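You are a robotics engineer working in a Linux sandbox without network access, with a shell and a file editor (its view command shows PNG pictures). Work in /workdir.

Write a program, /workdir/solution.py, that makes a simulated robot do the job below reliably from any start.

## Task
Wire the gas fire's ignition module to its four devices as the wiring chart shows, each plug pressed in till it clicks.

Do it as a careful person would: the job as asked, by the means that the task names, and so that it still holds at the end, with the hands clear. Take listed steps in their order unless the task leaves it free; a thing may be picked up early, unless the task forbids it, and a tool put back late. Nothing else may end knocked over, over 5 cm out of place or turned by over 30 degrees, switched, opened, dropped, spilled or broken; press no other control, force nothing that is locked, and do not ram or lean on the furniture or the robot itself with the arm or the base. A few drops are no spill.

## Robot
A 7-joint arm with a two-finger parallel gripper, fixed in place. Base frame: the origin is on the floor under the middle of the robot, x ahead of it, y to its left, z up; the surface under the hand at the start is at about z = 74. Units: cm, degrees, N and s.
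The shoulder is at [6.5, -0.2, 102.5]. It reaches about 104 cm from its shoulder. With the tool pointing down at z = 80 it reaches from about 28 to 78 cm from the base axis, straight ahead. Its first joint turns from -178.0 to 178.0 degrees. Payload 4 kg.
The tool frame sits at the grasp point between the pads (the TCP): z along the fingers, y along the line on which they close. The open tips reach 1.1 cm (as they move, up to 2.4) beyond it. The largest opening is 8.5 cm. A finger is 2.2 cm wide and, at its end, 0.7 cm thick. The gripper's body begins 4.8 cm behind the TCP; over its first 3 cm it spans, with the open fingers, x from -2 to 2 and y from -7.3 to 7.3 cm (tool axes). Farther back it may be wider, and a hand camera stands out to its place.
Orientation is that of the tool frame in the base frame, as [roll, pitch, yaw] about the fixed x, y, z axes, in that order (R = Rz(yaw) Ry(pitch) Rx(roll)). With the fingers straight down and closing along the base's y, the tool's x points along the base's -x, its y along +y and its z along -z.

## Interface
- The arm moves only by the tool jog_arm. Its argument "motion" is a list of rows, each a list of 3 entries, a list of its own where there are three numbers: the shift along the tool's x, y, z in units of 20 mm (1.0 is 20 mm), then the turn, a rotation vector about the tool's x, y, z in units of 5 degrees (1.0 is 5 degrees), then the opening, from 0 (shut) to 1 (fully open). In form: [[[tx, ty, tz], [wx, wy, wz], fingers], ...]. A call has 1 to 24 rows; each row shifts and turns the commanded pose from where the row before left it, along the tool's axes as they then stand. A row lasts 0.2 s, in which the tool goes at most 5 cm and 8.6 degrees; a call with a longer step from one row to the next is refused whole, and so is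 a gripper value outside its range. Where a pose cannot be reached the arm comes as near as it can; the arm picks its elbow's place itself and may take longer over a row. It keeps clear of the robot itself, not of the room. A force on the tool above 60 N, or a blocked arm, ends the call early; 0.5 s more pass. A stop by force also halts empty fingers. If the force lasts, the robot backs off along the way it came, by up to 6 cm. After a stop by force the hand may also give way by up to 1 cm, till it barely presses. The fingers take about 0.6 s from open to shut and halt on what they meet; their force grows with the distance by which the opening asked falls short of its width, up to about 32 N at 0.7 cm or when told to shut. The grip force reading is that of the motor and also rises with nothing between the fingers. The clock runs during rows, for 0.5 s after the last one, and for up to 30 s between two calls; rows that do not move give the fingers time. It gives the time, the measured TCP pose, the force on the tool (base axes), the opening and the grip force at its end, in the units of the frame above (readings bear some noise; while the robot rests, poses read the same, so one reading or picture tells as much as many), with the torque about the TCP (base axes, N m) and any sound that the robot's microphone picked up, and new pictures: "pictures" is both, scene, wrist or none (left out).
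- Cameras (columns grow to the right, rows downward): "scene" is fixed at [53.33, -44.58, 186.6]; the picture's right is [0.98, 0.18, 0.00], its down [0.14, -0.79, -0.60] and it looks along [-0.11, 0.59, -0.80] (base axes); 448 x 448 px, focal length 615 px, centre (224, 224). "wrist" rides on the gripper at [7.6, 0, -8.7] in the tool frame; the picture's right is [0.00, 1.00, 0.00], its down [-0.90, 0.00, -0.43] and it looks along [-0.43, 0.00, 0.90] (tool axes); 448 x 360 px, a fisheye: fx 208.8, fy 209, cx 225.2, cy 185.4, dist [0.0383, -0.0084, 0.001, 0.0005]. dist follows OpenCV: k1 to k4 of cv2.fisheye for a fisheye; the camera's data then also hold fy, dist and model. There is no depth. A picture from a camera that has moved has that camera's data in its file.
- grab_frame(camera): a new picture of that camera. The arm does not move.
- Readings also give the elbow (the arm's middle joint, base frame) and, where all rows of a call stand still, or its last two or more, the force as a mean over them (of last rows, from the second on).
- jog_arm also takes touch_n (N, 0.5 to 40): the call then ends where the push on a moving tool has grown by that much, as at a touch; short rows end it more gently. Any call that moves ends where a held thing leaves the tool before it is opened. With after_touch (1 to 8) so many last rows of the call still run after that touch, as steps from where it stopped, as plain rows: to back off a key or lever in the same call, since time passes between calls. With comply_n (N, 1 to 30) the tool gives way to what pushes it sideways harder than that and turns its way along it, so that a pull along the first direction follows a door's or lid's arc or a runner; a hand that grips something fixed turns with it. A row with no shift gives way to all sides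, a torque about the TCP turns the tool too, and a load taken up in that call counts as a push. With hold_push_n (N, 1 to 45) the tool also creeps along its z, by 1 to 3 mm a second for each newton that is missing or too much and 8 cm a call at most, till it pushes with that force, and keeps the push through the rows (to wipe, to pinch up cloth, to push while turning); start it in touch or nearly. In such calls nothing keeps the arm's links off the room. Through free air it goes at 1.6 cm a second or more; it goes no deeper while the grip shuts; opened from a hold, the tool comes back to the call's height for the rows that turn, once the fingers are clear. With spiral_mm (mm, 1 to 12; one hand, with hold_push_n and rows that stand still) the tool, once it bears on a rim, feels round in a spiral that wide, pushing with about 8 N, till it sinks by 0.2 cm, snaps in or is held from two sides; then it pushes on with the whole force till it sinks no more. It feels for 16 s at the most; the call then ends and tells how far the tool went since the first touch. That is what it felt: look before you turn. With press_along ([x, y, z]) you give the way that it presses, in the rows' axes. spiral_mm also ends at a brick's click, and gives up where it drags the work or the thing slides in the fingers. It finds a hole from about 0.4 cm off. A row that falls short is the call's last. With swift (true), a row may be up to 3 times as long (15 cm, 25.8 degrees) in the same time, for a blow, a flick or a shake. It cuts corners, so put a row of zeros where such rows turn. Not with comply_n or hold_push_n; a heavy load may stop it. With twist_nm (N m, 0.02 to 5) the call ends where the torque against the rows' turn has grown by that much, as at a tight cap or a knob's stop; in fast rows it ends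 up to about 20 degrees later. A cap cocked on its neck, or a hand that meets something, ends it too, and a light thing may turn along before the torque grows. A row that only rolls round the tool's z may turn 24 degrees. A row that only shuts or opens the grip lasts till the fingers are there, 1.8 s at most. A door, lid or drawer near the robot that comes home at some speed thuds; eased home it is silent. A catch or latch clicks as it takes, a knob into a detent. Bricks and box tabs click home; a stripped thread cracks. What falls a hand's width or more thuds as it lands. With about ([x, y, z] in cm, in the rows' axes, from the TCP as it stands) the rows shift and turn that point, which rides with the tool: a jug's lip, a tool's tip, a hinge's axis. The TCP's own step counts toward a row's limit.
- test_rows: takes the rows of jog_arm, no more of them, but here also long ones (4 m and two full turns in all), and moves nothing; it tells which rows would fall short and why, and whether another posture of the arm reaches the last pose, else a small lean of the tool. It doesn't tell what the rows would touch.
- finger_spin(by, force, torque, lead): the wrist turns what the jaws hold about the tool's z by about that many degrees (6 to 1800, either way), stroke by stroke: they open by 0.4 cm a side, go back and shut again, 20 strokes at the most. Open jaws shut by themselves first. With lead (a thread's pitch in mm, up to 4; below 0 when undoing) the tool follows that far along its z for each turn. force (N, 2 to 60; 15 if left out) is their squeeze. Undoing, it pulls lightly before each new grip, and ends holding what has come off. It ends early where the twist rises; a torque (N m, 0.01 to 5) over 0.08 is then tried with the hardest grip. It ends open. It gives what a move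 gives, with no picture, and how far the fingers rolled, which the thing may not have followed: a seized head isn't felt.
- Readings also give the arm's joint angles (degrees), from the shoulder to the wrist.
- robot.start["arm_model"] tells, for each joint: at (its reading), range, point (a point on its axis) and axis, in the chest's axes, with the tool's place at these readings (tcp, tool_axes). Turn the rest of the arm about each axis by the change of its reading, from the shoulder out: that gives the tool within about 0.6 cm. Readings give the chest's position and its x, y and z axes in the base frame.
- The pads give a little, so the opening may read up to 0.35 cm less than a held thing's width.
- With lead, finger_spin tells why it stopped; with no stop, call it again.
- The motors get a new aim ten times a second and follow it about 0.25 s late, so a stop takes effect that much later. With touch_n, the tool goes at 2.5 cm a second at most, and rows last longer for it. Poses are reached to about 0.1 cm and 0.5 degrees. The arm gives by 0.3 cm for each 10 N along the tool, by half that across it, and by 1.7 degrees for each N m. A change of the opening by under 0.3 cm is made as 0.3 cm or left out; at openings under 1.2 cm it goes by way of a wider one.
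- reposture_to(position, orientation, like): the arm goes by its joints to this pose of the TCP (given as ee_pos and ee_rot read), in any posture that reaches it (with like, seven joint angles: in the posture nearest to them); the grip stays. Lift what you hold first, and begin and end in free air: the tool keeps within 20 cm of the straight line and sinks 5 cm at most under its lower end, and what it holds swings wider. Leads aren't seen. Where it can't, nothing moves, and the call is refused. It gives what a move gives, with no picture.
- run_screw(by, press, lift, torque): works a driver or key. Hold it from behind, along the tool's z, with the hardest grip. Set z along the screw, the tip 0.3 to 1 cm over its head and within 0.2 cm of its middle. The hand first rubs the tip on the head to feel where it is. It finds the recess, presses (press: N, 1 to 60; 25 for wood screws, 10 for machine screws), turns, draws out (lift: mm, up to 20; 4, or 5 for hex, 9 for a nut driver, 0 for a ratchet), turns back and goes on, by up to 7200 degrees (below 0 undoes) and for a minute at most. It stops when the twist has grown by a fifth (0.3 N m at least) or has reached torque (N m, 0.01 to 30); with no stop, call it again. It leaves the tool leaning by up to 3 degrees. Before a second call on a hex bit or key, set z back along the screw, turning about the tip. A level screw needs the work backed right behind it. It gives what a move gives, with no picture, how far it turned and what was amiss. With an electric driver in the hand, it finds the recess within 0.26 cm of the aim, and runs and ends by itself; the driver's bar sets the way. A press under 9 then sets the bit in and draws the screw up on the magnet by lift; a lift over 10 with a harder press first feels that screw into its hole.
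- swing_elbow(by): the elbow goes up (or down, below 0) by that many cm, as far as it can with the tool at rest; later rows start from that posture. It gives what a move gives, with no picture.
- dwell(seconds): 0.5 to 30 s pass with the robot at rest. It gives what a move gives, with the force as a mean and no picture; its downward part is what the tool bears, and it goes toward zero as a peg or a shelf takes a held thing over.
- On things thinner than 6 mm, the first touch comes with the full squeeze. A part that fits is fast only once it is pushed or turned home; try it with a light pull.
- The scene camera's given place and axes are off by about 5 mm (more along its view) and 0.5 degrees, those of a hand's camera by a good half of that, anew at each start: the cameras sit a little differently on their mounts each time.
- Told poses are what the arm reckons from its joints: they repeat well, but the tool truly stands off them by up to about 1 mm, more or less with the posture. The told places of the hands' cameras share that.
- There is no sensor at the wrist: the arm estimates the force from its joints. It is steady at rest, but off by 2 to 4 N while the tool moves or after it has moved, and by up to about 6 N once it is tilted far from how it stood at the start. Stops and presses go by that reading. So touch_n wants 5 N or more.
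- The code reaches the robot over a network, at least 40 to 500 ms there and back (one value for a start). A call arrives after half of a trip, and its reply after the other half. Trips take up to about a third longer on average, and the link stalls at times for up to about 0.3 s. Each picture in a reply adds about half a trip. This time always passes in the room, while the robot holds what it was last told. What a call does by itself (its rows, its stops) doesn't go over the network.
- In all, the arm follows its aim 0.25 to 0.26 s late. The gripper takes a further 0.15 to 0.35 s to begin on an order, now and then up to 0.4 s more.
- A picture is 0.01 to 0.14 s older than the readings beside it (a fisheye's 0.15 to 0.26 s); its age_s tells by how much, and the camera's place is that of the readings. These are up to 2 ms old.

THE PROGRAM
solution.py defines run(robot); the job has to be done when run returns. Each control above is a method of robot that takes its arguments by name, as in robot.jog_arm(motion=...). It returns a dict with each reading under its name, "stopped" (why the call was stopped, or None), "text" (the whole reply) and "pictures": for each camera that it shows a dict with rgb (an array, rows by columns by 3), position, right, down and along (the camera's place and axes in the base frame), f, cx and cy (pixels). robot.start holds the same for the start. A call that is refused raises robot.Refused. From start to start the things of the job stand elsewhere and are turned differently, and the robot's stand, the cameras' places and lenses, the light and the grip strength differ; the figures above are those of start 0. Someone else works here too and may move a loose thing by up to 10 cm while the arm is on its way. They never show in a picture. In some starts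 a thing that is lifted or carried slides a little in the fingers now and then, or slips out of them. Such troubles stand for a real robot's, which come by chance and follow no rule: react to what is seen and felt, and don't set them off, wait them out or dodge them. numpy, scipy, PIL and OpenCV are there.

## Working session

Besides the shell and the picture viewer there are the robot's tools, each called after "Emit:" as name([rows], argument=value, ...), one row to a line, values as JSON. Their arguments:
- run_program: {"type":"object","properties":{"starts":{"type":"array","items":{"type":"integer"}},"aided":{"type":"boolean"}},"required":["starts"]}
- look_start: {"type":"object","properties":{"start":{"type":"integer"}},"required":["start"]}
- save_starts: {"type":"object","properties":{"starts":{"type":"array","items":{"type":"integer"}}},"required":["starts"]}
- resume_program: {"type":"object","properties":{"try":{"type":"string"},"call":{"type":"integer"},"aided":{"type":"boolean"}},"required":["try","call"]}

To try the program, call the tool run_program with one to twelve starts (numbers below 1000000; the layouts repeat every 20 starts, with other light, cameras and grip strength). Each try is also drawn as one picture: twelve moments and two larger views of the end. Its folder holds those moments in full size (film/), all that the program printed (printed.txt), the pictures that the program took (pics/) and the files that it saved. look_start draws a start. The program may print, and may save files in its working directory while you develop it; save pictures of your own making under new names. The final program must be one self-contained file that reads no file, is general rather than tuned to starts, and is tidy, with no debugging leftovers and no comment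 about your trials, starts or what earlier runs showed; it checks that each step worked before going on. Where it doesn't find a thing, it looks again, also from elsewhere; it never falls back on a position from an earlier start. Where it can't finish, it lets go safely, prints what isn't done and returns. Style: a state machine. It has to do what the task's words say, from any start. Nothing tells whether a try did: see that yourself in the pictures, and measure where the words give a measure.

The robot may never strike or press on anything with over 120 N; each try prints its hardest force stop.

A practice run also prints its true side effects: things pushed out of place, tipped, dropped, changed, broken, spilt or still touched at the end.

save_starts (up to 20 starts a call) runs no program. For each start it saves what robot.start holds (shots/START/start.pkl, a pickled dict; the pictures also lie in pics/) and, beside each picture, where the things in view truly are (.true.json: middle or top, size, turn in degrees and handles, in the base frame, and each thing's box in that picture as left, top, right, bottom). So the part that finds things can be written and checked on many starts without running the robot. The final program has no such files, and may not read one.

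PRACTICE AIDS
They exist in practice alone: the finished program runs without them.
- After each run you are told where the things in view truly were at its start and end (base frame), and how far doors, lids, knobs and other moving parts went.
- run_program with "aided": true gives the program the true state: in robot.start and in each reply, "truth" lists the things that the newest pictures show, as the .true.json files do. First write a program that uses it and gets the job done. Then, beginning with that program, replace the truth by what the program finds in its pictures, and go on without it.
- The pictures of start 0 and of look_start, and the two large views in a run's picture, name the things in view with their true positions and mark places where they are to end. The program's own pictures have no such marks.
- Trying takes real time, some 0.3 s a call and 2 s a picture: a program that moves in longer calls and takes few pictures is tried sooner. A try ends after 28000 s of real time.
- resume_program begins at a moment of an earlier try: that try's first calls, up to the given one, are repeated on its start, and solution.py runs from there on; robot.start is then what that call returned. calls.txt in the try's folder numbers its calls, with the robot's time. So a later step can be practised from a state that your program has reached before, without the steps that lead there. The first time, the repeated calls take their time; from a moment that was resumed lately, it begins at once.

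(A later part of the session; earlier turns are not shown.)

Emit:
run_program(starts=[8,14], aided=true)

```text
start 8: the program ran to its end; ended at 1121 s after 510 calls; force stops 0; side effects: none; picture: runs/014_start8/film.png
truly, at the start (base frame, cm): red lead middle [61.7, 39.6, 74.3]; red plug middle [54.6, 30.5, 74.6], turned -17.0 degrees; red plug middle [65.3, 28.6, 74.6], turned -9.0 degrees; blue lead middle [60.1, 37.5, 74.4]; blue plug middle [49.0, 34.4, 74.6], turned -45.0 degrees; blue plug middle [56.6, 26.5, 74.6], turned -46.0 degrees; yellow lead middle [52.4, 55.5, 74.3]; yellow plug middle [43.5, 49.0, 74.6], turned -31.0 degrees; yellow plug middle [52.9, 43.4, 74.6], turned -31.0 degrees; green lead middle [85.3, 25.8, 74.3]; green plug middle [73.6, 22.3, 74.6], turned -9.0 degrees; green plug middle [84.5, 20.6, 74.6], turned -9.0 degrees
truly, at the end (base frame, cm): red lead middle [42.9, 27.3, 82.6]; red plug middle [46.0, 19.5, 79.0], turned -41.0 degrees; red plug middle [40.9, 24.6, 79.0], turned -2.0 degrees; blue lead middle [31.0, 26.1, 69.9]; blue plug middle [31.6, 26.4, 51.7], turned 48.0 degrees; blue plug middle [34.6, 30.9, 79.1], turned 100.0 degrees; yellow lead middle [64.9, 9.0, 81.8]; yellow plug middle [52.0, 13.5, 79.2], turned -157.0 degrees; yellow plug middle [66.4, -0.8, 79.1], turned 21.0 degrees; green lead middle [66.9, 10.1, 79.0]; green plug middle [59.9, 5.5, 79.0], turned -52.0 degrees; green plug middle [68.6, 17.4, 74.9], turned -33.0 degrees; wiring chart middle [79.6, 47.9, 87.3], turned -41.0 degrees
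 the commanded pose is now the measured on
      #477 jog_ t=1044 p=[71.08 13.54 82.14] F=[-48.3  10.6  -1.5] w=2.59 J=[-18  83 -38  31 -15  87 106] stopped in row 1: the force on the tool changed by as much as was asked; the commanded pose now lies on the row's line, as far along as the tool got
    g [ 14.59 -11.12   0.99] az13 dip12 m0.95 | err [0.03 0.11 0.09] ang 157 tilt 79
    MISSED blue plug [ -5.2   21.33 -22.4 ] 51.0 23
    t=1065 filled [0, 1, 2, 4, 6, 7] loops {'r': '11/-0..8', 'b': '9/-15..-0', 'y': '9/-0..10', 'g': '10/-0..16'} h [('y', 0.2, 4), ('y', 0.1, 3)]
[survey] #485
    g [ 14.6  -11.15   0.98] az13 dip11 m0.96 | err [0.06 0.1  0.08] ang 158 tilt 79
    MISSED blue plug [ -5.2   21.33 -22.4 ] 51.0 23
    t=1088 filled [0, 1, 2, 4, 6, 7] loops {'r': '11/-0..8', 'b': '9/-7..0', 'y': '9/-0..10', 'g': '10/-0..16'} h [('y', 0.2, 4), ('y', 0.1, 3)]
      #501 jog_ t=1104 p=[35.81 31.   84.54] F=[-1.3  1.  -3.9] w=0.19 J=[ 38  37  -7  96  -2  58 -29] stopped in row 2: the force on the tool changed by as much as was asked; the commanded pose now lies on the row's line, as far along as the tool got
  FETCH 3 [ 0.86 21.56 10.9 ] tilt -12.0 to [array([ 0.86, 21.56, 13.  ]), array([16.74, 25.45, 13.  ]), array([16.74, 25.45,  3.5 ])] cost 20.2 w 0.19
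fetch: stopped in row 2: the force on the tool changed by as much as was asked; the commanded pose now lies on the row's line, as far along as the tool got
[recover] #501
      #502 jog_ t=1105 p=[35.96 31.07 84.28] F=[-0.8 -0.9  4.7] w=0.19 J=[ 37  38  -7  95  -2  58 -28] stopped in row 2: the force on the tool changed by as much as was asked; the commanded pose now lies on the row's line, as far along as the tool got
[survey] #503
    g [ 14.59 -11.12   0.97] az13 dip11 m0.95 | err [0.03 0.11 0.08] ang 158 tilt 79
    MISSED blue plug [ -5.35  21.33 -22.3 ] 48.0 23
    t=1121 filled [0, 1, 2, 4, 6, 7] loops {'r': '11/-0..8', 'b': '30/-2..3', 'y': '9/-0..10', 'g': '10/-0..16'} h [('b', 0.1, 3), ('y', 0.2, 4), ('y', 0.1, 3)]
Not done: the green plug is not in the module VALVE socket.
Not done: the blue plug is not in the module REMOTE socket.
END red plug [-0.03  6.28  5.  ] 1
END red plug [-0.03 13.49  5.  ] 0
END blue plug [ -5.35  21.33 -22.3 ] 23
END blue plug [-0.04 22.4   5.1 ] 3
END yellow plug [-0.02 -2.21  5.2 ] 4
END yellow plug [  0.07 -22.5    5.1 ] 3
END green plug [ -0.08 -13.45   5.  ] 1
END green plug [ 14.49 -11.18   0.9 ] 79
RESULT filled 6 tries [1, 5, 1, 1, 1, 5, 1, 1] real 1941

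start 14: the program ran to its end; ended at 1025 s after 408 calls; force stops 0; side effects: none; picture: runs/014_start14/film.png
truly, at the start (base frame, cm): red lead middle [72.3, 29.7, 74.3]; red plug middle [60.8, 31.0, 74.6], turned -68.0 degrees; red plug middle [64.9, 20.8, 74.6], turned -68.0 degrees; blue lead middle [61.5, 46.1, 74.3]; blue plug middle [50.9, 42.3, 74.6], turned -37.0 degrees; blue plug middle [59.7, 35.6, 74.6], turned -37.0 degrees; yellow lead middle [41.9, 61.2, 74.3]; yellow plug middle [34.0, 52.7, 74.6], turned -15.0 degrees; yellow plug middle [44.7, 49.9, 74.6], turned -15.0 degrees; green lead middle [85.0, 25.8, 74.3]; green plug middle [76.2, 18.4, 74.6], turned -22.0 degrees; green plug middle [86.4, 14.3, 74.6], turned -22.0 degrees
truly, at the end (base frame, cm): red lead middle [43.2, 29.1, 80.9]; red plug middle [37.3, 28.2, 79.0], turned -108.0 degrees; red plug middle [42.4, 23.1, 79.0], turned 152.0 degrees; blue lead middle [40.3, 26.5, 84.3]; blue plug middle [45.4, 20.1, 79.0], turned -25.0 degrees; blue plug middle [31.0, 34.5, 79.0], turned 9.0 degrees; yellow lead middle [57.2, 13.1, 82.2]; yellow plug middle [48.3, 17.0, 79.2], turned 44.0 degrees; yellow plug middle [62.8, 2.7, 79.1], turned 26.0 degrees; green lead middle [54.2, 14.0, 80.7]; green plug middle [56.4, 9.1, 79.0], turned -64.0 degrees; green plug middle [51.3, 14.2, 79.3], turned -50.0 degrees
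 ] az75 dip-5 m0.89 | err [ 0.04 -0.05  0.01] ang 115 tilt 90
    MISSED green plug [ 0.04 -6.26  5.3 ] -50.0 2
    t=897 filled [0, 1, 2, 3, 5, 6, 7] loops {'r': '10/-0..10', 'b': '11/-1..2', 'y': '8/-0..22', 'g': '11/-3..2'} h [('y', 0.1, 3), ('g', 0.3, 2)]
  SOCKET 4 try 5 y [ 20.81 -20.04   0.63] az75 dip-0 m0.73 | err [ 0.04 -0.07  0.03] ang 115 tilt 90 cost 4.5
    pick tilt -12 open 3.0 cost 0.5 az 75; seat [ 19. -12.] az 60 straight 90 cost 3.2
    check_grip #345: w 1.32 reserve 0.59 face [ 1.5  -1.55  0.02] true off [-0.09 -0.    0.37] tilt 100 
    carry [([16.0, -9.0, 4.0], 48), ([-0.0, -2.0, 6.0], 0), ([-0.0, -2.0, 5.0], 0)] room/slack/drag [ 0.98 22.64  0.  ] maxF 4
    aim #350: w 1.32 reserve 0.53 face [ 1.5  -1.52  0.02] true off [-0.11  0.05  0.31] tilt 10 lean -0
press: no click
    press: -0.79/-3 0.14/-1s 0.14/5 0.14/11 -0.19/0 -0.80/-3 0.12/-1s 0.13/5 0.12/11 -0.21/-2 -0.75/-2 0.15/-2s 0.15/4 0.15/10 0.15/16 0.17/-2 -0.91/-2 -0.78/-3 0.15/-1s 0.14/5 0.15/10 -0.22/-2 -0.78/-1 0.15/-3s 0.15/3 0.15/9 0.15/14 0.11/-2 -0.82/-2 0.12/-2s 0.12/4 0.12/10 0.12/15 0.13/-1 -0.79/-3 -0.81/-2 0.40/2 0.41/8 0.44/13 0.52/16 0.61/22 0.66/27 0.66/32 0.79/37 0.79/43 0.92/47
      #399 jog_ t=1005 p=[49.28 18.01 80.77] F=[-0.2  3.1 -3.5] w=1.32 J=[37 60 20 64 -5 89 24] stopped in row 4: the force on the tool changed by as much as was asked; the commanded pose now lies on the row's line, as far along as the tool got
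bring_back: stopped in row 4: the force on the tool changed by as much as was asked; the commanded pose now lies on the row's line, as far along as the tool got
[recover] #399
      #400 jog_ t=1006 p=[49.28 18.01 80.77] F=[-0.1  4.  -2.5] w=1.32 J=[37 60 20 64 -5 89 24] stopped in row 2: the force on the tool changed by as much as was asked; the commanded pose now lies on the row's line, as far along as the tool got
[survey] #401
    MISSED green plug [ 0.04 -6.26  5.3 ] -50.0 2
    t=1025 filled [0, 1, 2, 3, 5, 6, 7] loops {'r': '10/-0..10', 'b': '11/-1..2', 'y': '10/-0..6', 'g': '10/-0..6'} h [('y', 0.2, 3), ('y', 0.1, 0), ('g', 0.3, 2)]
Not done: the yellow plug is not in the module PILOT socket.
END red plug [ 0.03 13.54  5.  ] 0
END red plug [0.03 6.33 5.  ] 0
END blue plug [0.04 2.09 5.  ] 0
END blue plug [ 0.03 22.45  5.  ] 0
END yellow plug [-0.1  -2.16  5.2 ] 3
END yellow plug [  0.05 -22.52   5.1 ] 0
END green plug [  0.04 -13.47   5.  ] 0
END green plug [ 0.04 -6.26  5.3 ] 2
RESULT filled 7 tries [1, 1, 1, 1, 1, 1, 1, 5] real 1467
```

```bash
cd /workdir && cut -c1-330 runs/014_start8/printed.txt
```

```text
  board [50.45 15.08 74.  ] 44.94 [-0.35 -0.07  0.03] [-0.09 -0.08  0.17]
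[survey] #7
    t=34 filled [] loops {} h []
  SOCKET 6 try 1 g [ 21.57 -11.28   0.63] az-144 dip0 m0.94 | err [0.09 0.03 0.03] ang 0 tilt 90 cost 2.3
    pick tilt 0 open 3.0 cost 0.4 az -144; seat [ 16. -18.] az -105 straight -193 cost 1.2
    check_grip #24: w 1.28 reserve 0.93 face [ 1.5  -1.3   0.12] true off [0.05 0.04 0.07] tilt 90 
    check_grip #27: w 1.31 reserve 1.06 face [ 1.5  -1.32  0.02] true off [0.02 0.   0.07] tilt 90 
    carry [([14.0, -19.0, 4.0], -122), ([7.0, -14.0, 9.0], -189), ([-0.0, -13.0, 5.0], -189)] room/slack/drag [ 1.45 22.88  0.  ] maxF 3
    aim #32: w 1.28 reserve 0.99 face [ 1.51 -1.29  0.03] true off [0.17 0.04 0.03] tilt 0 lean -189
    press: -0.75/2 0.17/2s 0.16/8 0.27/12 0.34/16 0.69/16! 0.83/18 0.83/24
[survey] #43
    g [ 22.15 -22.36   0.62] az-6 dip-1 m0.97 | err [ 0.13 -0.01  0.02] ang 142 tilt 90
    t=118 filled [6] loops {'g': '10/-0..20'} h []
  SOCKET 5 try 1 g [ 22.08 -22.35   0.63] az-5 dip-0 m0.97 | err [ 0.07 -0.04  0.03] ang 141 tilt 90 cost 3.2
    pick tilt 25 open 3.0 cost 1.0 az -5; seat [22. -8.] az 45 straight 90 cost 1.3
    check_grip #62: w 1.28 reserve 0.66 face [ 1.5  -1.7  -0.04] true off [-0.26  0.    0.67] tilt 108 
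    carry [([20.0, -6.0, 4.0], 53), ([7.0, -6.0, 6.0], 87), ([0.0, -6.0, 5.0], 87)] room/slack/drag [ 1.04 37.47  0.  ] maxF 2
    aim #68: w 1.28 reserve 0.59 face [ 1.5  -1.64  0.07] true off [-0.13  0.08  0.63] tilt 23 lean 87
press: no click
    press: -0.78/3 0.37/9 0.37/15 0.36/21 0.36/28 0.36/34 0.45/38 0.78/38 1.04/36 1.35/36 1.58/35 1.59/42
      #86 jog_ t=190 p=[71.57 23.26 77.74] F=[-0.2 -2.8  6.6] w=1.28 J=[-16  80 -38  52 -22  60 108] stopped in row 4: the force on the tool changed by as much as was asked; the commanded pose now lies on the row's line, as far along as the tool got
set_down: the plug landed on something
[recover] #86
      #89 jog_ t=192 p=[71.57 23.26 77.72] F=[ 0.6 -1.2  6.9] w=1.28 J=[-16  80 -38  52 -22  60 108] stopped in row 2: the force on the tool changed by as much as was asked; the commanded pose now lies on the row's line, as far along as the tool got
[survey] #90
    g [21.16 -8.92  1.19] az40 dip-22 m0.89 | err [ 0.13 -0.09 -0.01] ang 76 tilt 112
    t=209 filled [6] loops {'g': '10/-0..20'} h []
  SOCKET 5 try 2 g [21.15 -8.87  1.23] az40 dip-23 m0.90 | err [ 0.09 -0.06  0.03] ang 75 tilt 112 cost 2.6
    pick tilt 0 open 3.0 cost 0.0 az 40; seat [ 20.5 -12. ] az 45 straight 90 cost 2.0
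      #103 jog_ t=226 p=[72.53 23.12 79.89] F=[-0.9 -1.1  0.6] w=1.28 J=[24 82 -2  4 13 99 65] out of reach, approached as far as the arm can: row 4 (row 4: joint 4 at its end (1 is at the shoulder); short by 0.5 cm and 5.0 degrees)
      #104 jog_ t=226 p=[72.53 23.02 79.75] F=[-0.7 -1.3  1.7] w=1.28 J=[ 24  83  -1   2  13 100  65] out of reach, approached as far as the arm can: row 1 (row 1: joint 4 at its end (1 is at the shoulder); short by 0.8 cm and 4.0 degrees)
      #105 jog_ t=228 p=[72.5  22.88 79.55] F=[ 0.6 -1.7  1.6] w=1.28 J=[25 83  0  4 14 99 65] out of reach, approached as far as the arm can: row 1 (row 1: joint 4 at its end (1 is at the shoulder); short by 0.8 cm and 4.0 degrees)
set_down: a pose is out of reach
[recover] #105
[survey] #107
      #108 jog_ t=234 p=[72.28 22.87 81.1 ] F=[-1.4 -1.3  1.7] w=2.59 J=[ 25  82  15   2  -1 102  66] out of reach, approached as far as the arm can: row 2 (row 2: joint 4 at its end (1 is at the shoulder); short by 2.0 cm and 0.0 degrees)
      #109 jog_ t=235 p=[72.25 22.75 82.08] F=[-1.7 -2.2  1.7] w=2.59 J=[ 25  82  15   1  -1 103  66] out of reach, approached as far as the arm can: row 1 (row 1: joint 4 at its end (1 is at the shoulder); short by 1.0 cm and 0.0 degrees)
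    t=251 filled [6] loops {'g': '10/-0..19'} h []
  SOCKET 5 try 3 g [ 19.61 -10.36   0.91] az64 dip-2 m0.84 | err [ 0.05 -0.    0.02] ang 2 tilt 90 cost 2.9
    pick tilt 0 open 3.0 cost 0.0 az 64; seat [17.5 -8. ] az 60 straight 90 cost 2.3
    check_grip #128: w 1.28 reserve 0.54 face [ 1.5  -1.78 -0.08] true off [-0.44  0.01  1.17] tilt 124 
    carry [([17.0, -8.0, 4.0], 63), ([11.0, -14.0, 6.0], 72), ([0.0, -6.0, 5.0], 72)] room/slack/drag [ 0.92 23.56  0.  ] maxF 3
    aim #133: w 1.28 reserve 0.46 face [ 1.5  -1.73 -0.11] true off [-0.34 -0.08  1.14] tilt 37 lean 72
press: no click
    press: -0.79/3 0.74/3 0.87/6 0.87/13 0.88/19 0.88/25 0.89/31 1.09/33 1.29/34 1.48/35 1.49/40 1.49/46
      #151 jog_ t=320 p=[68.98 20.27 77.06] F=[ 0.6 -1.7  7. ] w=1.28 J=[-11  85 -28  34 -25  84 115] stopped in row 4: the force on the tool changed by as much as was asked; the commanded pose now lies on the row's line, as far along as the tool got
    check_grip #154: w 1.28 reserve 1.44 face [ 1.5  -1.86 -0.1 ] true off [-0.44 -0.04  1.07] tilt 124 
    check_grip #157: w 1.31 reserve 0.48 face [ 1.5  -1.66 -0.08] true off [-0.19 -0.    0.67] tilt 115 
    carry [([15.0, -6.0, 4.0], 67), ([0.0, -6.0, 6.0], 95), ([0.0, -6.0, 5.0], 95)] room/slack/drag [ 0.87 26.1   0.  ] maxF 4
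    aim #162: w 1.31 reserve 0.37 face [ 1.5  -1.63 -0.04] true off [-0.14  0.07  0.7 ] tilt 27 lean 95
press: no click
    press: -0.81/5 0.41/10 0.41/15 0.42/21 0.42/28 0.47/33 0.64/35 0.90/34 1.13/35 1.36/36 1.35/42 1.36/49
      #180 jog_ t=370 p=[68.76 20.74 77.57] F=[-0.8 -1.5  7.3] w=1.28 J=[-12  85 -33  35 -21  82 114] stopped in row 3: the force on the tool changed by as much as was asked; the commanded pose now lies on the row's line, as far along as the tool got
set_down: the plug landed on something
[recover] #180
      #181 jog_ t=371 p=[68.81 20.77 77.56] F=[-0.7 -2.5  6.2] w=1.28 J=[-11  85 -33  35 -21  82 113] stopped in row 1: the force on the tool changed by as much as was asked; the commanded pose now lies on the row's line, as far along as the tool got
[survey] #182
    g [18.38 -7.68  0.89] az48 dip-8 m0.88 | err [0.09 0.02 0.09] ang 88 tilt 97
    t=393 filled [6] loops {'g': '9/-0..18'} h []
  FETCH 5 [ 15.68 -10.35   3.44] tilt 0.0 to [array([ 15.68, -10.35,  13.  ]), array([ 17. , -13.5,  13. ]), array([ 17. , -13.5,   3.5])] cost 6.5 w 2.94
[survey] #195
    g [ 20.21 -11.05   0.78] az41 dip-2 m0.91 | err [0.06 0.03 0.18] ang 21 tilt 90
    t=448 filled [6] loops {'g': '10/-0..21'} h []
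  SOCKET 1 try 1 r [20.13 -0.96  0.63] az-144 dip0 m0.95 | err [0.08 0.02 0.03] ang 0 tilt 90 cost 2.0
    pick tilt 0 open 3.0 cost 0.0 az -144; seat [20.5 -2. ] az -105 straight -202 cost 1.2
    check_grip #214: w 1.31 reserve 0.32 face [ 1.5  -1.32  0.04] true off [0.01 0.03 0.07] tilt 89 
    carry [([17.0, -1.0, 4.0], -112), ([6.0, 9.0, 6.0], -137), ([0.0, 13.0, 5.0], -137)] room/slack/drag [ 0.7  19.97  0.  ] maxF 4
    aim #219: w 1.28 reserve 0.30 face [ 1.5  -1.32  0.04] true off [ 0.09 -0.03  0.02] tilt 2 lean -137
    press: -0.80/2 0.25/1s 0.24/8 0.28/15 0.40/20 0.84/18! 0.84/24 0.84/31
[survey] #230
    r [12.44  8.7   0.7 ] az-113 dip1 m0.93 | err [0.11 0.02 0.1 ] ang 149 tilt 90
    g [ 20.18 -11.07   0.73] az41 dip-1 m0.90 | err [ 0.06 -0.01  0.13] ang 21 tilt 90
    t=529 filled [1, 6] loops {'r': '10/0..16', 'g': '9/-0..20'} h []
  SOCKET 2 try 1 r [12.4   8.73  0.63] az-113 dip0 m0.92 | err [0.06 0.02 0.03] ang 149 tilt 90 cost 0.7
    pick tilt 0 open 3.0 cost 0.0 az -113; seat [17.5  8. ] az -75 straight -90 cost 0.3
    check_grip #247: w 1.31 reserve 0.94 face [ 1.5  -1.35  0.08] true off [-0.01  0.06  0.07] tilt 90 
    carry [([15.0, 6.0, 4.0], -77), ([-0.0, 6.0, 6.0], -86), ([-0.0, 6.0, 5.0], -86)] room/slack/drag [ 1.32 48.12  0.  ] maxF 3
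    aim #252: w 1.31 reserve 0.93 face [ 1.49 -1.34  0.16] true off [0.09 0.07 0.02] tilt 0 lean -86
    press: -0.72/3 -0.81/2 0.24/2s 0.25/10 0.35/14 0.40/17 0.49/22 0.92/20! 0.92/26 0.92/30
[survey] #265
    g [ 20.17 -11.04   0.71] az41 dip-1 m0.92 | err [0.03 0.02 0.11] ang 21 tilt 90
    MISSED blue plug [ 8.45 14.63  1.7 ] 49.0 50
    t=604 filled [1, 2, 6] loops {'r': '12/-0..11', 'g': '9/-0..20'} h []
  SOCKET 0 try 1 b [12.31  2.83  0.63] az-133 dip0 m0.84 | err [0.07 0.08 0.03] ang 4 tilt 90 cost 2.3
    pick tilt 0 open 3.0 cost 0.0 az -133; seat [19.  4.] az -105 straight -201 cost 1.6
    check_grip #283: w 1.28 reserve 1.26 face [ 1.5  -1.36  0.1 ] true off [-0.01  0.06  0.07] tilt 90 
    carry [([16.0, 6.0, 4.0], -109), ([7.0, 22.0, 6.0], -125), ([-0.0, 22.0, 5.0], -125)] room/slack/drag [ 1.65 19.53  0.  ] maxF 4
    aim #288: w 1.28 reserve 1.22 face [ 1.5  -1.29  0.03] true off [ 0.1  -0.05  0.01] tilt 1 lean -125
    press: -0.73/2 -0.83/3 0.27/1s 0.27/8 0.28/15 0.37/20 0.69/21 0.86/23! 0.87/30
[survey] #300
      #304 jog_ t=678 p=[57.52  6.53 97.94] F=[-2.16 -1.94  2.24] w=8.51 J=[-21  42 -55  74  34  80  12] heard: thud
    g [ 20.15 -11.07   0.73] az41 dip-1 m0.90 | err [ 0.03 -0.02  0.13] ang 21 tilt 90
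    MISSED blue plug [ -5.2   21.33 -22.4 ] 51.0 23
    t=688 filled [0, 1, 2, 6] loops {'r': '11/-0..8', 'b': '31/-1..3', 'g': '9/-0..20'} h []
[survey] #308
    g [ 20.18 -11.03   0.78] az41 dip-1 m0.92 | err [0.03 0.03 0.18] ang 21 tilt 90
    MISSED blue plug [ -5.2   21.33 -22.4 ] 51.0 23
    t=711 filled [0, 1, 2, 6] loops {'r': '11/-0..8', 'b': '9/-11..-0', 'g': '9/-0..21'} h []
choose: no blue plug within reach
[recover] #318
[survey] #318
    g [ 20.2  -11.02   0.74] az41 dip-1 m0.91 | err [0.04 0.04 0.14] ang 21 tilt 90
    MISSED blue plug [ -5.2   21.33 -22.4 ] 51.0 23
    t=737 filled [0, 1, 2, 6] loops {'r': '11/-0..8', 'b': '9/-12..-0', 'g': '9/-0..21'} h []
  SOCKET 7 try 1 y [21.83 18.25  0.63] az-166 dip0 m0.94 | err [0.12 0.02 0.03] ang 0 tilt 90 cost 3.6
    pick tilt 0 open 3.0 cost 0.0 az -166; seat [13. -8.] az -120 straight -110 cost 2.2
    check_grip #339: w 1.31 reserve 1.10 face [ 1.5  -1.36 -0.03] true off [ 0.06 -0.05  0.07] tilt 90 
    carry [([11.0, -12.0, 4.0], -119), ([6.0, -18.0, 12.0], -113), ([0.0, -23.0, 5.0], -113)] room/slack/drag [ 1.49 17.65  0.  ] maxF 5
    aim #344: w 1.31 reserve 1.05 face [ 1.5  -1.32  0.07] true off [ 0.17  0.06 -0.04] tilt 1 lean -113
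    press: -0.80/4 0.27/3s 0.27/7 0.28/11 0.36/14 0.43/17 0.80/18! 0.81/22 0.81/26
[survey] #356
    g [ 20.18 -11.06   0.74] az41 dip-1 m0.92 | err [0.05 0.   0.14] ang 22 tilt 90
    MISSED blue plug [ -5.2   21.33 -22.4 ] 51.0 23
    t=835 filled [0, 1, 2, 6, 7] loops {'r': '11/-0..8', 'b': '9/-16..-0', 'y': '10/-0..11', 'g': '9/-0..20'} h []
  SOCKET 4 try 1 y [11.26  5.19  0.63] az72 dip-0 m0.85 | err [ 0.06 -0.    0.03] ang 0 tilt 90 cost 5.8
    pick tilt 0 open 3.0 cost 0.0 az 72; seat [17.5 -6. ] az 60 straight 90 cost 5.4
    check_grip #373: w 1.31 reserve 1.69 face [ 1.5  -1.43  0.04] true off [0.05 0.02 0.07] tilt 90 
    check_grip #376: w 1.31 reserve 0.69 face [ 1.5  -1.42 -0.06] true off [0.06 0.05 0.07] tilt 90 
    carry [([15.0, -3.0, 9.0], 62), ([-0.0, -2.0, 6.0], 69), ([-0.0, -2.0, 5.0], 69)] room/slack/drag [ 1.08 33.43  0.1 ] maxF 4
    aim #381: w 1.31 reserve 0.60 face [ 1.5  -1.34 -0.08] true off [ 0.08 -0.05  0.07] tilt 1 lean 69
    press: -0.82/3 0.25/3s 0.25/7 0.35/12 0.39/16 0.48/20 0.93/18! 0.93/24 0.93/30
[survey] #393
    g [ 18.27 -12.01   0.88] az52 dip-2 m0.89 | err [-0.03  0.08  0.28] ang 29 tilt 90
    MISSED blue plug [ -5.2   21.33 -22.4 ] 51.0 23
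    t=916 filled [0, 1, 2, 4, 6, 7] loops {'r': '12/-0..8', 'b': '9/-14..-0', 'y': '11/-0..10', 'g': '9/-0..19'} h []
  SOCKET 5 try 5 g [ 18.28 -12.03   0.86] az52 dip-2 m0.89 | err [-0.01  0.07  0.26] ang 30 tilt 90 cost 6.6
    pick tilt 0 open 3.0 cost 0.0 az 52; seat [20.5 -4. ] az 60 straight 90 cost 6.1
    check_grip #410: w 1.31 reserve -0.43 face [ 1.5  -1.7  -0.17] true off [-0.09 -0.07  0.47] tilt 107 
    check_grip #413: w 1.28 reserve -0.40 face [ 1.5  -1.59 -0.14] true off [-0.05 -0.03  0.47] tilt 110 
    check_grip #416: w 1.31 reserve 0.13 face [ 1.5  -1.59 -0.12] true off [-0.07 -0.03  0.47] tilt 110 
    check_grip #419: w 1.31 reserve 0.95 face [ 1.5  -1.62 -0.06] true off [-0.11  0.05  0.37] tilt 102 
    carry [([15.0, -6.0, 4.0], 47), ([0.0, -6.0, 6.0], -3), ([0.0, -6.0, 5.0], -3)] room/slack/drag [ 1.33 16.59 12.46] maxF 5
    aim #424: w 1.28 reserve 0.90 face [ 1.5  -1.58 -0.07] true off [-0.12 -0.03  0.35] tilt 13 lean -3
press: the pin finds no hole
    press: -0.72/2 -0.84/3 0.20/1s 0.19/8 0.21/13 0.21/18 0.12/1 -0.80/1 0.18/5s 0.20/9 0.20/14 -0.19/2 -0.80/1 0.21/3s 0.22/8 0.21/14 -0.19/2 -0.79/1 0.21/3s 0.20/8 0.20/14 -0.22/2 -0.80/3 0.05/4s 0.05/8 0.05/13 0.05/19 0.05/5 -0.74/2 -0.82/2 0.06/2s 0.05/9 0.03/14 -0.23/1 -0.75/3 0.05/3s 0.05/8 0.05/13 0.05/19
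      #466 jog_ t=1032 p=[69.06 19.09 78.5 ] F=[-7.7 -3.5  4.8] w=1.28 J=[-17  81 -38  46 -17  73 111] stopped in row 20: the force on the tool changed by as much as was asked; the commanded pose now lies on the row's line, as far along as the tool got
bring_back: stopped in row 20: the force on the tool changed by as much as was asked; the commanded pose now lies on the row's line, as far along as the tool got
[recover] #466
      #468 jog_ t=1036 p=[68.96 18.84 76.81] F=[-2.92 -0.51  3.49] w=2.59 J=[-18  80 -38  50 -17  68 112] out of reach, approached as far as the arm can: row 1 (row 1: the arm can't take that pose from this posture; short by 0.0 cm and 4.0 degrees)
[survey] #468
      #471 jog_ t=1040 p=[68.72 19.07 84.39] F=[-3.4 -1.4  2.4] w=2.59 J=[-20  73 -39  54 -19  69 106] stopped in row 3: the force on the tool changed by as much as was asked; the commanded pose now lies on the row's line, as far along as the tool got
      #474 jog_ t=1043 p=[69.97 16.26 79.54] F=[-40.   -1.6   4. ] w=2.59 J=[-12  88 -38  22 -14  94 105] out of reach, approached as far as the arm can: row 5 (row 5: joint 4 at its end (1 is at the shoulder); short by 0.4 cm and 6.0 degrees) | stopped in row 5: the arm was blocked; the commanded pose is now the measured on
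      #477 jog_ t=1044 p=[71.08 13.54 82.14] F=[-48.3  10.6  -1.5] w=2.59 J=[-18  83 -38  31 -15  87 106] stopped in row 1: the force on the tool changed by as much as was asked; the commanded pose now lies on the row's line, as far along as the tool got
    g [ 14.59 -11.12   0.99] az13 dip12 m0.95 | err [0.03 0.11 0.09] ang 157 tilt 79
    MISSED blue plug [ -5.2   21.33 -22.4 ] 51.0 23
    t=1065 filled [0, 1, 2, 4, 6, 7] loops {'r': '11/-0..8', 'b': '9/-15..-0', 'y': '9/-0..10', 'g': '10/-0..16'} h [('y', 0.2, 4), ('y', 0.1, 3)]
[survey] #485
    g [ 14.6  -11.15   0.98] az13 dip11 m0.96 | err [0.06 0.1  0.08] ang 158 tilt 79
    MISSED blue plug [ -5.2   21.33 -22.4 ] 51.0 23
    t=1088 filled [0, 1, 2, 4, 6, 7] loops {'r': '11/-0..8', 'b': '9/-7..0', 'y': '9/-0..10', 'g': '10/-0..16'} h [('y', 0.2, 4), ('y', 0.1, 3)]
      #501 jog_ t=1104 p=[35.81 31.   84.54] F=[-1.3  1.  -3.9] w=0.19 J=[ 38  37  -7  96  -2  58 -29] stopped in row 2: the force on the tool changed by as much as was asked; the commanded pose now lies on the row's line, as far along as the tool got
  FETCH 3 [ 0.86 21.56 10.9 ] tilt -12.0 to [array([ 0.86, 21.56, 13.  ]), array([16.74, 25.45, 13.  ]), array([16.74, 25.45,  3.5 ])] cost 20.2 w 0.19
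fetch: stopped in row 2: the force on the tool changed by as much as was asked; the commanded pose now lies on the row's line, as far along as the tool got
[recover] #501
      #502 jog_ t=1105 p=[35.96 31.07 84.28] F=[-0.8 -0.9  4.7] w=0.19 J=[ 37  38  -7  95  -2  58 -28] stopped in row 2: the force on the tool changed by as much as was asked; the commanded pose now lies on the row's line, as far along as the tool got
[survey] #503
    g [ 14.59 -11.12   0.97] az13 dip11 m0.95 | err [0.03 0.11 0.08] ang 158 tilt 79
    MISSED blue plug [ -5.35  21.33 -22.3 ] 48.0 23
    t=1121 filled [0, 1, 2, 4, 6, 7] loops {'r': '11/-0..8', 'b': '30/-2..3', 'y': '9/-0..10', 'g': '10/-0..16'} h [('b', 0.1, 3), ('y', 0.2, 4), ('y', 0.1, 3)]
Not done: the green plug is not in the module VALVE socket.
Not done: the blue plug is not in the module REMOTE socket.
END red plug [-0.03  6.28  5.  ] 1
END red plug [-0.03 13.49  5.  ] 0
END blue plug [ -5.35  21.33 -22.3 ] 23
END blue plug [-0.04 22.4   5.1 ] 3
END yellow plug [-0.02 -2.21  5.2 ] 4
END yellow plug [  0.07 -22.5    5.1 ] 3
END green plug [ -0.08 -13.45   5.  ] 1
END green plug [ 14.49 -11.18   0.9 ] 79
RESULT filled 6 tries [1, 5, 1, 1, 1, 5, 1, 1] real 1941
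```

```bash
cd /workdir && cut -c1-400 runs/014_start14/printed.txt
```

```text
  board [46.85 18.6  74.  ] 44.97 [-0.34 -0.18  0.29] [-0.16  0.11  0.06]
[survey] #7
    t=35 filled [] loops {} h []
  SOCKET 6 try 1 g [ 20.62 -20.82   0.63] az-156 dip0 m0.90 | err [-0.05  0.04  0.03] ang 1 tilt 90 cost 2.8
    pick tilt -12 open 3.0 cost 0.5 az -156; seat [ 14.5 -26. ] az -105 straight -215 cost 1.6
    check_grip #24: w 1.32 reserve 0.95 face [ 1.5  -1.31 -0.08] true off [ 0.13 -0.    0.07] tilt 90 
    carry [([12.0, -25.0, 4.0], -124), ([7.0, -14.0, 9.0], -200), ([0.0, -14.0, 5.0], -200)] room/slack/drag [ 1.34 18.22  0.  ] maxF 2
    aim #29: w 1.32 reserve 1.02 face [ 1.5  -1.26 -0.03] true off [0.06 0.06 0.05] tilt 1 lean -200
    press: -0.72/0 0.35/2s 0.35/5 0.44/11 0.61/14 0.93/12! 0.94/17 0.94/23
[survey] #40
    t=116 filled [6] loops {'g': '9/-0..22'} h []
  SOCKET 5 try 1 g [ 23.56 -30.02   0.63] az-44 dip-0 m0.93 | err [ 0.03 -0.09  0.03] ang 9 tilt 90 cost 3.9
    pick tilt 25 open 3.0 cost 1.0 az -44; seat [ 22. -10.] az -15 straight 90 cost 1.9
    check_grip #58: w 1.32 reserve 1.01 face [ 1.5  -1.37  0.06] true off [0.05 0.1  0.07] tilt 90 
    carry [([21.0, -10.0, 4.0], 5), ([7.0, -6.0, 6.0], 85), ([0.0, -6.0, 5.0], 85)] room/slack/drag [ 1.4  33.18  0.  ] maxF 3
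    aim #63: w 1.28 reserve 1.07 face [ 1.5  -1.31  0.07] true off [-0.02  0.12  0.09] tilt 1 lean 85
    press: -0.77/0 0.46/4 0.58/7 0.74/9 0.87/13! 0.86/19 0.87/25
[survey] #73
    MISSED green plug [ 0.04 -6.26  5.3 ] -50.0 2
    t=193 filled [5, 6] loops {'g': '11/-2..2'} h [('g', 0.3, 2)]
  SOCKET 1 try 1 r [18.57 -1.04  0.63] az157 dip0 m0.87 | err [-0.07 -0.01  0.03] ang 0 tilt 90 cost 3.5
    pick tilt 0 open 3.0 cost 0.0 az 157; seat [14.5 20. ] az 105 straight 120 cost 1.9
    check_grip #91: w 1.32 reserve 1.02 face [ 1.5  -1.36 -0.02] true off [-0.06 -0.    0.07] tilt 90 
    carry [([12.0, 21.0, 4.0], 107), ([7.0, 14.0, 9.0], 117), ([-0.0, 14.0, 5.0], 117)] room/slack/drag [ 1.41 23.81  0.  ] maxF 4
    aim #96: w 1.32 reserve 0.96 face [ 1.49 -1.34 -0.02] true off [0.03 0.11 0.02] tilt 1 lean 117
    press: -0.79/0 0.34/-0s 0.35/6 0.40/10 0.52/15 0.83/14! 0.94/16 0.94/22
[survey] #107
    MISSED green plug [ 0.04 -6.26  5.3 ] -50.0 2
    t=284 filled [1, 5, 6] loops {'r': '10/-0..13', 'g': '10/-1..6'} h [('g', 0.3, 2)]
  SOCKET 2 try 1 r [ 13.76 -10.04   0.63] az-78 dip0 m0.92 | err [-0.12  0.02  0.03] ang 10 tilt 90 cost 1.1
    pick tilt 0 open 3.0 cost 0.0 az -78; seat [16. -4.] az -75 straight -90 cost 0.5
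    check_grip #124: w 1.28 reserve 1.03 face [ 1.5  -1.36 -0.06] true off [ 0.09 -0.04  0.07] tilt 90 
    carry [([14.0, -5.0, 4.0], -75), ([6.0, 2.0, 6.0], -73), ([-0.0, 6.0, 5.0], -73)] room/slack/drag [ 1.41 33.57  0.  ] maxF 4
    aim #129: w 1.28 reserve 1.03 face [ 1.5  -1.32 -0.05] true off [ 0.09 -0.02  0.03] tilt 1 lean -73
    press: -0.81/-1 0.39/-1s 0.39/4 0.42/8 0.75/9 0.90/10! 0.90/16 0.90/22
[survey] #140
    MISSED green plug [ 0.04 -6.26  5.3 ] -50.0 2
    t=357 filled [1, 2, 5, 6] loops {'r': '10/-1..10', 'g': '11/-2..2'} h [('g', 0.3, 2)]
  SOCKET 0 try 1 b [21.09  2.98  0.63] az-173 dip0 m0.89 | err [-0.04  0.01  0.03] ang 1 tilt 90 cost 3.1
    pick tilt 0 open 3.0 cost 0.0 az -173; seat [25.  6.] az -90 straight -204 cost 2.2
    check_grip #160: w 0.16 reserve 3.04 face [ 1.51 -1.33  0.16] true off [0.03 0.15 0.07] tilt 92 
    check_grip #163: w 1.36 reserve 1.88 face None true off [ 0.02 -0.4   0.07] tilt 90 
    check_grip #166: w 1.32 reserve 0.60 face [ 1.5  -1.34 -0.02] true off [ 0.03 -0.03  0.07] tilt 90 
    carry [([21.0, 4.0, 4.0], -97), ([7.0, 22.0, 6.0], -126), ([-0.0, 22.0, 5.0], -126)] room/slack/drag [ 0.99 15.63  0.  ] maxF 4
    aim #171: w 1.32 reserve 0.56 face [ 1.5  -1.27 -0.08] true off [ 0.15 -0.07  0.03] tilt 1 lean -126
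    press: -0.91/-1 -0.74/-1 0.19/-2s 0.19/5 0.32/10 0.39/16 0.44/19 0.86/18! 0.85/26
[survey] #183
    b [16.5  16.29  0.63] az-58 dip-4 m0.85 | err [ 0.02 -0.02  0.03] ang 172 tilt 90
    MISSED green plug [ 0.04 -6.26  5.3 ] -50.0 2
    t=456 filled [0, 1, 2, 5, 6] loops {'r': '10/-0..10', 'b': '10/-1..15', 'g': '11/-2..2'} h [('g', 0.3, 2)]
  SOCKET 3 try 1 b [16.5  16.35  0.63] az-57 dip0 m0.85 | err [-0.03  0.02  0.03] ang 174 tilt 90 cost 1.2
    pick tilt 0 open 3.0 cost 0.0 az -57; seat [17.5 12. ] az -75 straight -90 cost 0.6
    check_grip #200: w 1.28 reserve -0.01 face [ 1.5  -1.32 -0.07] true off [0.05 0.   0.07] tilt 90 
    check_grip #203: w 1.32 reserve 0.70 face [ 1.5  -1.33 -0.05] true off [-0.02 -0.    0.07] tilt 90 
    carry [([15.0, 10.0, 4.0], -74), ([6.0, 6.0, 6.0], -70), ([0.0, 2.0, 5.0], -70)] room/slack/drag [ 1.09 36.99  0.  ] maxF 3
    aim #208: w 1.32 reserve 0.66 face [ 1.5  -1.3  -0.01] true off [ 0.11  0.05 -0.02] tilt 0 lean -70
    press: -0.87/-1 0.37/-2s 0.37/3 0.39/6 0.63/8 0.87/10! 0.87/16 0.87/22
[survey] #219
    MISSED green plug [ 0.04 -6.26  5.3 ] -50.0 2
    t=535 filled [0, 1, 2, 3, 5, 6] loops {'r': '10/-0..11', 'b': '11/-1..3', 'g': '10/-1..6'} h [('g', 0.3, 2)]
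  SOCKET 7 try 1 y [20.7  23.78  0.63] az-150 dip0 m0.92 | err [-0.01  0.15  0.03] ang 0 tilt 90 cost 3.8
    pick tilt 0 open 3.0 cost 0.0 az -150; seat [13. -8.] az -120 straight -105 cost 2.2
    check_grip #237: w 1.28 reserve 0.91 face [ 1.5  -1.33 -0.1 ] true off [ 0.05 -0.04  0.07] tilt 90 
    carry [([10.0, -11.0, 9.0], -118), ([2.0, -16.0, 9.0], -110), ([0.0, -22.0, 5.0], -110)] room/slack/drag [ 1.3  28.36  0.  ] maxF 3
    aim #243: w 1.28 reserve 0.88 face [ 1.5  -1.26 -0.08] true off [ 0.14  0.01 -0.05] tilt 1 lean -110
    press: -0.81/-1 0.28/-1s 0.28/4 0.30/8 0.40/10 0.61/10 0.84/11! 0.84/15 0.84/20
[survey] #255
    MISSED green plug [ 0.04 -6.26  5.3 ] -50.0 2
    t=632 filled [0, 1, 2, 3, 5, 6, 7] loops {'r': '10/-0..10', 'b': '11/-1..3', 'y': '9/-0..10', 'g': '11/-2..2'} h [('g', 0.3, 2)]
[survey] #262
    MISSED yellow plug [8.52 6.19 0.6 ] -138.0 90
    MISSED green plug [ 0.04 -6.26  5.3 ] -50.0 2
    t=661 filled [0, 1, 2, 3, 5, 6, 7] loops {'r': '10/-0..10', 'b': '11/-1..2', 'y': '10/0..9', 'g': '9/-1..6'} h [('g', 0.3, 2)]
      #275 jog_ t=680 p=[58.54 20.36 76.66] F=[-1.3  0.8 -0.7] w=3.04 J=[ 42  56  40  82 -40  56 -28] stopped in row 7: the force on the tool changed by as much as was asked; the commanded pose now lies on the row's line, as far along as the tool got
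  FETCH 4 [ 9.5  -7.14  2.92] tilt 0.0 to [array([ 9.5 , -7.14, 21.  ]), array([ 15.12, -22.5 ,  21.  ]), array([ 15.12, -22.5 ,   3.5 ])] cost 23.7 w 3.04
[survey] #279
    y [ 19.7  -25.25   0.64] az62 dip-3 m0.90 | err [ 0.03 -0.05  0.05] ang 17 tilt 90
    MISSED green plug [ 0.04 -6.26  5.3 ] -50.0 2
    t=728 filled [0, 1, 2, 3, 5, 6, 7] loops {'r': '10/-0..10', 'b': '11/-1..3', 'y': '11/-0..19', 'g': '11/-2..2'} h [('g', 0.3, 2)]
[survey] #287
    y [ 19.67 -25.18   0.73] az63 dip-4 m0.71 | err [-0.03 -0.01  0.13] ang 16 tilt 90
    MISSED green plug [ 0.04 -6.26  5.3 ] -50.0 2
    t=754 filled [0, 1, 2, 3, 5, 6, 7] loops {'r': '10/-0..10', 'b': '11/-2..2', 'y': '11/-0..19', 'g': '9/-1..6'} h [('g', 0.3, 2)]
  FETCH 4 [ 16.23 -25.99  12.19] tilt 12.0 to [array([ 16.23, -25.99,  21.  ]), array([ 13.6 , -22.76,  21.  ]), array([ 13.6 , -22.76,   3.5 ])] cost 20.4 w 3.0
[survey] #302
    y [ 14.97 -24.86   0.66] az126 dip-7 m0.73 | err [ 0.01 -0.01  0.06] ang 103 tilt 90
    MISSED green plug [ 0.04 -6.26  5.3 ] -50.0 2
    t=808 filled [0, 1, 2, 3, 5, 6, 7] loops {'r': '10/-0..10', 'b': '11/-1..2', 'y': '10/0..18', 'g': '11/-2..2'} h [('y', 0.1, 3), ('g', 0.3, 2)]
  SOCKET 4 try 3 y [ 15.08 -25.02   0.65] az116 dip-14 m0.65 | err [-0.    0.06  0.06] ang 148 tilt 90 cost 5.6
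    pick tilt 0 open 3.0 cost 0.0 az 116; seat [ 19. -20.] az 45 straight 90 cost 4.8
      #314 jog_ t=823 p=[74.78 11.63 77.56] F=[-2.6  2.   1.4] w=3.08 J=[  9  70   0  36   0  74 152] stopped in row 5: the force on the tool changed by as much as was asked; the commanded pose now lies on the row's line, as far along as the tool got
take: the fingers landed on something
[recover] #314
[survey] #314
    y [ 13.47 -25.65   0.76] az97 dip-2 m0.82 | err [ 0.11 -0.03 -0.04] ang 177 tilt 90
    MISSED green plug [ 0.04 -6.26  5.3 ] -50.0 2
    t=844 filled [0, 1, 2, 3, 5, 6, 7] loops {'r': '10/-0..10', 'b': '10/-2..2', 'y': '9/0..18', 'g': '10/-1..6'} h [('y', 0.1, 3), ('g', 0.3, 2)]
  FETCH 4 [ 13.69 -29.3    3.87] tilt -12.0 to [array([ 13.69, -29.3 ,  13.  ]), array([ 17. , -22.5,  13. ]), array([ 17. , -22.5,   3.5])] cost 9.1 w 3.0
[survey] #328
    y [ 20.83 -20.03   0.6 ] az75 dip-5 m0.89 | err [ 0.04 -0.05  0.01] ang 115 tilt 90
    MISSED green plug [ 0.04 -6.26  5.3 ] -50.0 2
    t=897 filled [0, 1, 2, 3, 5, 6, 7] loops {'r': '10/-0..10', 'b': '11/-1..2', 'y': '8/-0..22', 'g': '11/-3..2'} h [('y', 0.1, 3), ('g', 0.3, 2)]
  SOCKET 4 try 5 y [ 20.81 -20.04   0.63] az75 dip-0 m0.73 | err [ 0.04 -0.07  0.03] ang 115 tilt 90 cost 4.5
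    pick tilt -12 open 3.0 cost 0.5 az 75; seat [ 19. -12.] az 60 straight 90 cost 3.2
    check_grip #345: w 1.32 reserve 0.59 face [ 1.5  -1.55  0.02] true off [-0.09 -0.    0.37] tilt 100 
    carry [([16.0, -9.0, 4.0], 48), ([-0.0, -2.0, 6.0], 0), ([-0.0, -2.0, 5.0], 0)] room/slack/drag [ 0.98 22.64  0.  ] maxF 4
    aim #350: w 1.32 reserve 0.53 face [ 1.5  -1.52  0.02] true off [-0.11  0.05  0.31] tilt 10 lean -0
press: no click
    press: -0.79/-3 0.14/-1s 0.14/5 0.14/11 -0.19/0 -0.80/-3 0.12/-1s 0.13/5 0.12/11 -0.21/-2 -0.75/-2 0.15/-2s 0.15/4 0.15/10 0.15/16 0.17/-2 -0.91/-2 -0.78/-3 0.15/-1s 0.14/5 0.15/10 -0.22/-2 -0.78/-1 0.15/-3s 0.15/3 0.15/9 0.15/14 0.11/-2 -0.82/-2 0.12/-2s 0.12/4 0.12/10 0.12/15 0.13/-1 -0.79/-3 -0.81/-2 0.40/2 0.41/8 0.44/13 0.52/16 0.61/22 0.66/27 0.66/32 0.79/37 0.79/43 0.92/47
      #399 jog_ t=1005 p=[49.28 18.01 80.77] F=[-0.2  3.1 -3.5] w=1.32 J=[37 60 20 64 -5 89 24] stopped in row 4: the force on the tool changed by as much as was asked; the commanded pose now lies on the row's line, as far along as the tool got
bring_back: stopped in row 4: the force on the tool changed by as much as was asked; the commanded pose now lies on the row's line, as far along as the tool got
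[recover] #399
      #400 jog_ t=1006 p=[49.28 18.01 80.77] F=[-0.1  4.  -2.5] w=1.32 J=[37 60 20 64 -5 89 24] stopped in row 2: the force on the tool changed by as much as was asked; the commanded pose now lies on the row's line, as far along as the tool got
[survey] #401
    MISSED green plug [ 0.04 -6.26  5.3 ] -50.0 2
    t=1025 filled [0, 1, 2, 3, 5, 6, 7] loops {'r': '10/-0..10', 'b': '11/-1..2', 'y': '10/-0..6', 'g': '10/-0..6'} h [('y', 0.2, 3), ('y', 0.1, 0), ('g', 0.3, 2)]
Not done: the yellow plug is not in the module PILOT socket.
END red plug [ 0.03 13.54  5.  ] 0
END red plug [0.03 6.33 5.  ] 0
END blue plug [0.04 2.09 5.  ] 0
END blue plug [ 0.03 22.45  5.  ] 0
END yellow plug [-0.1  -2.16  5.2 ] 3
END yellow plug [  0.05 -22.52   5.1 ] 0
END green plug [  0.04 -13.47   5.  ] 0
END green plug [ 0.04 -6.26  5.3 ] 2
RESULT filled 7 tries [1, 1, 1, 1, 1, 1, 1, 5] real 1467
```

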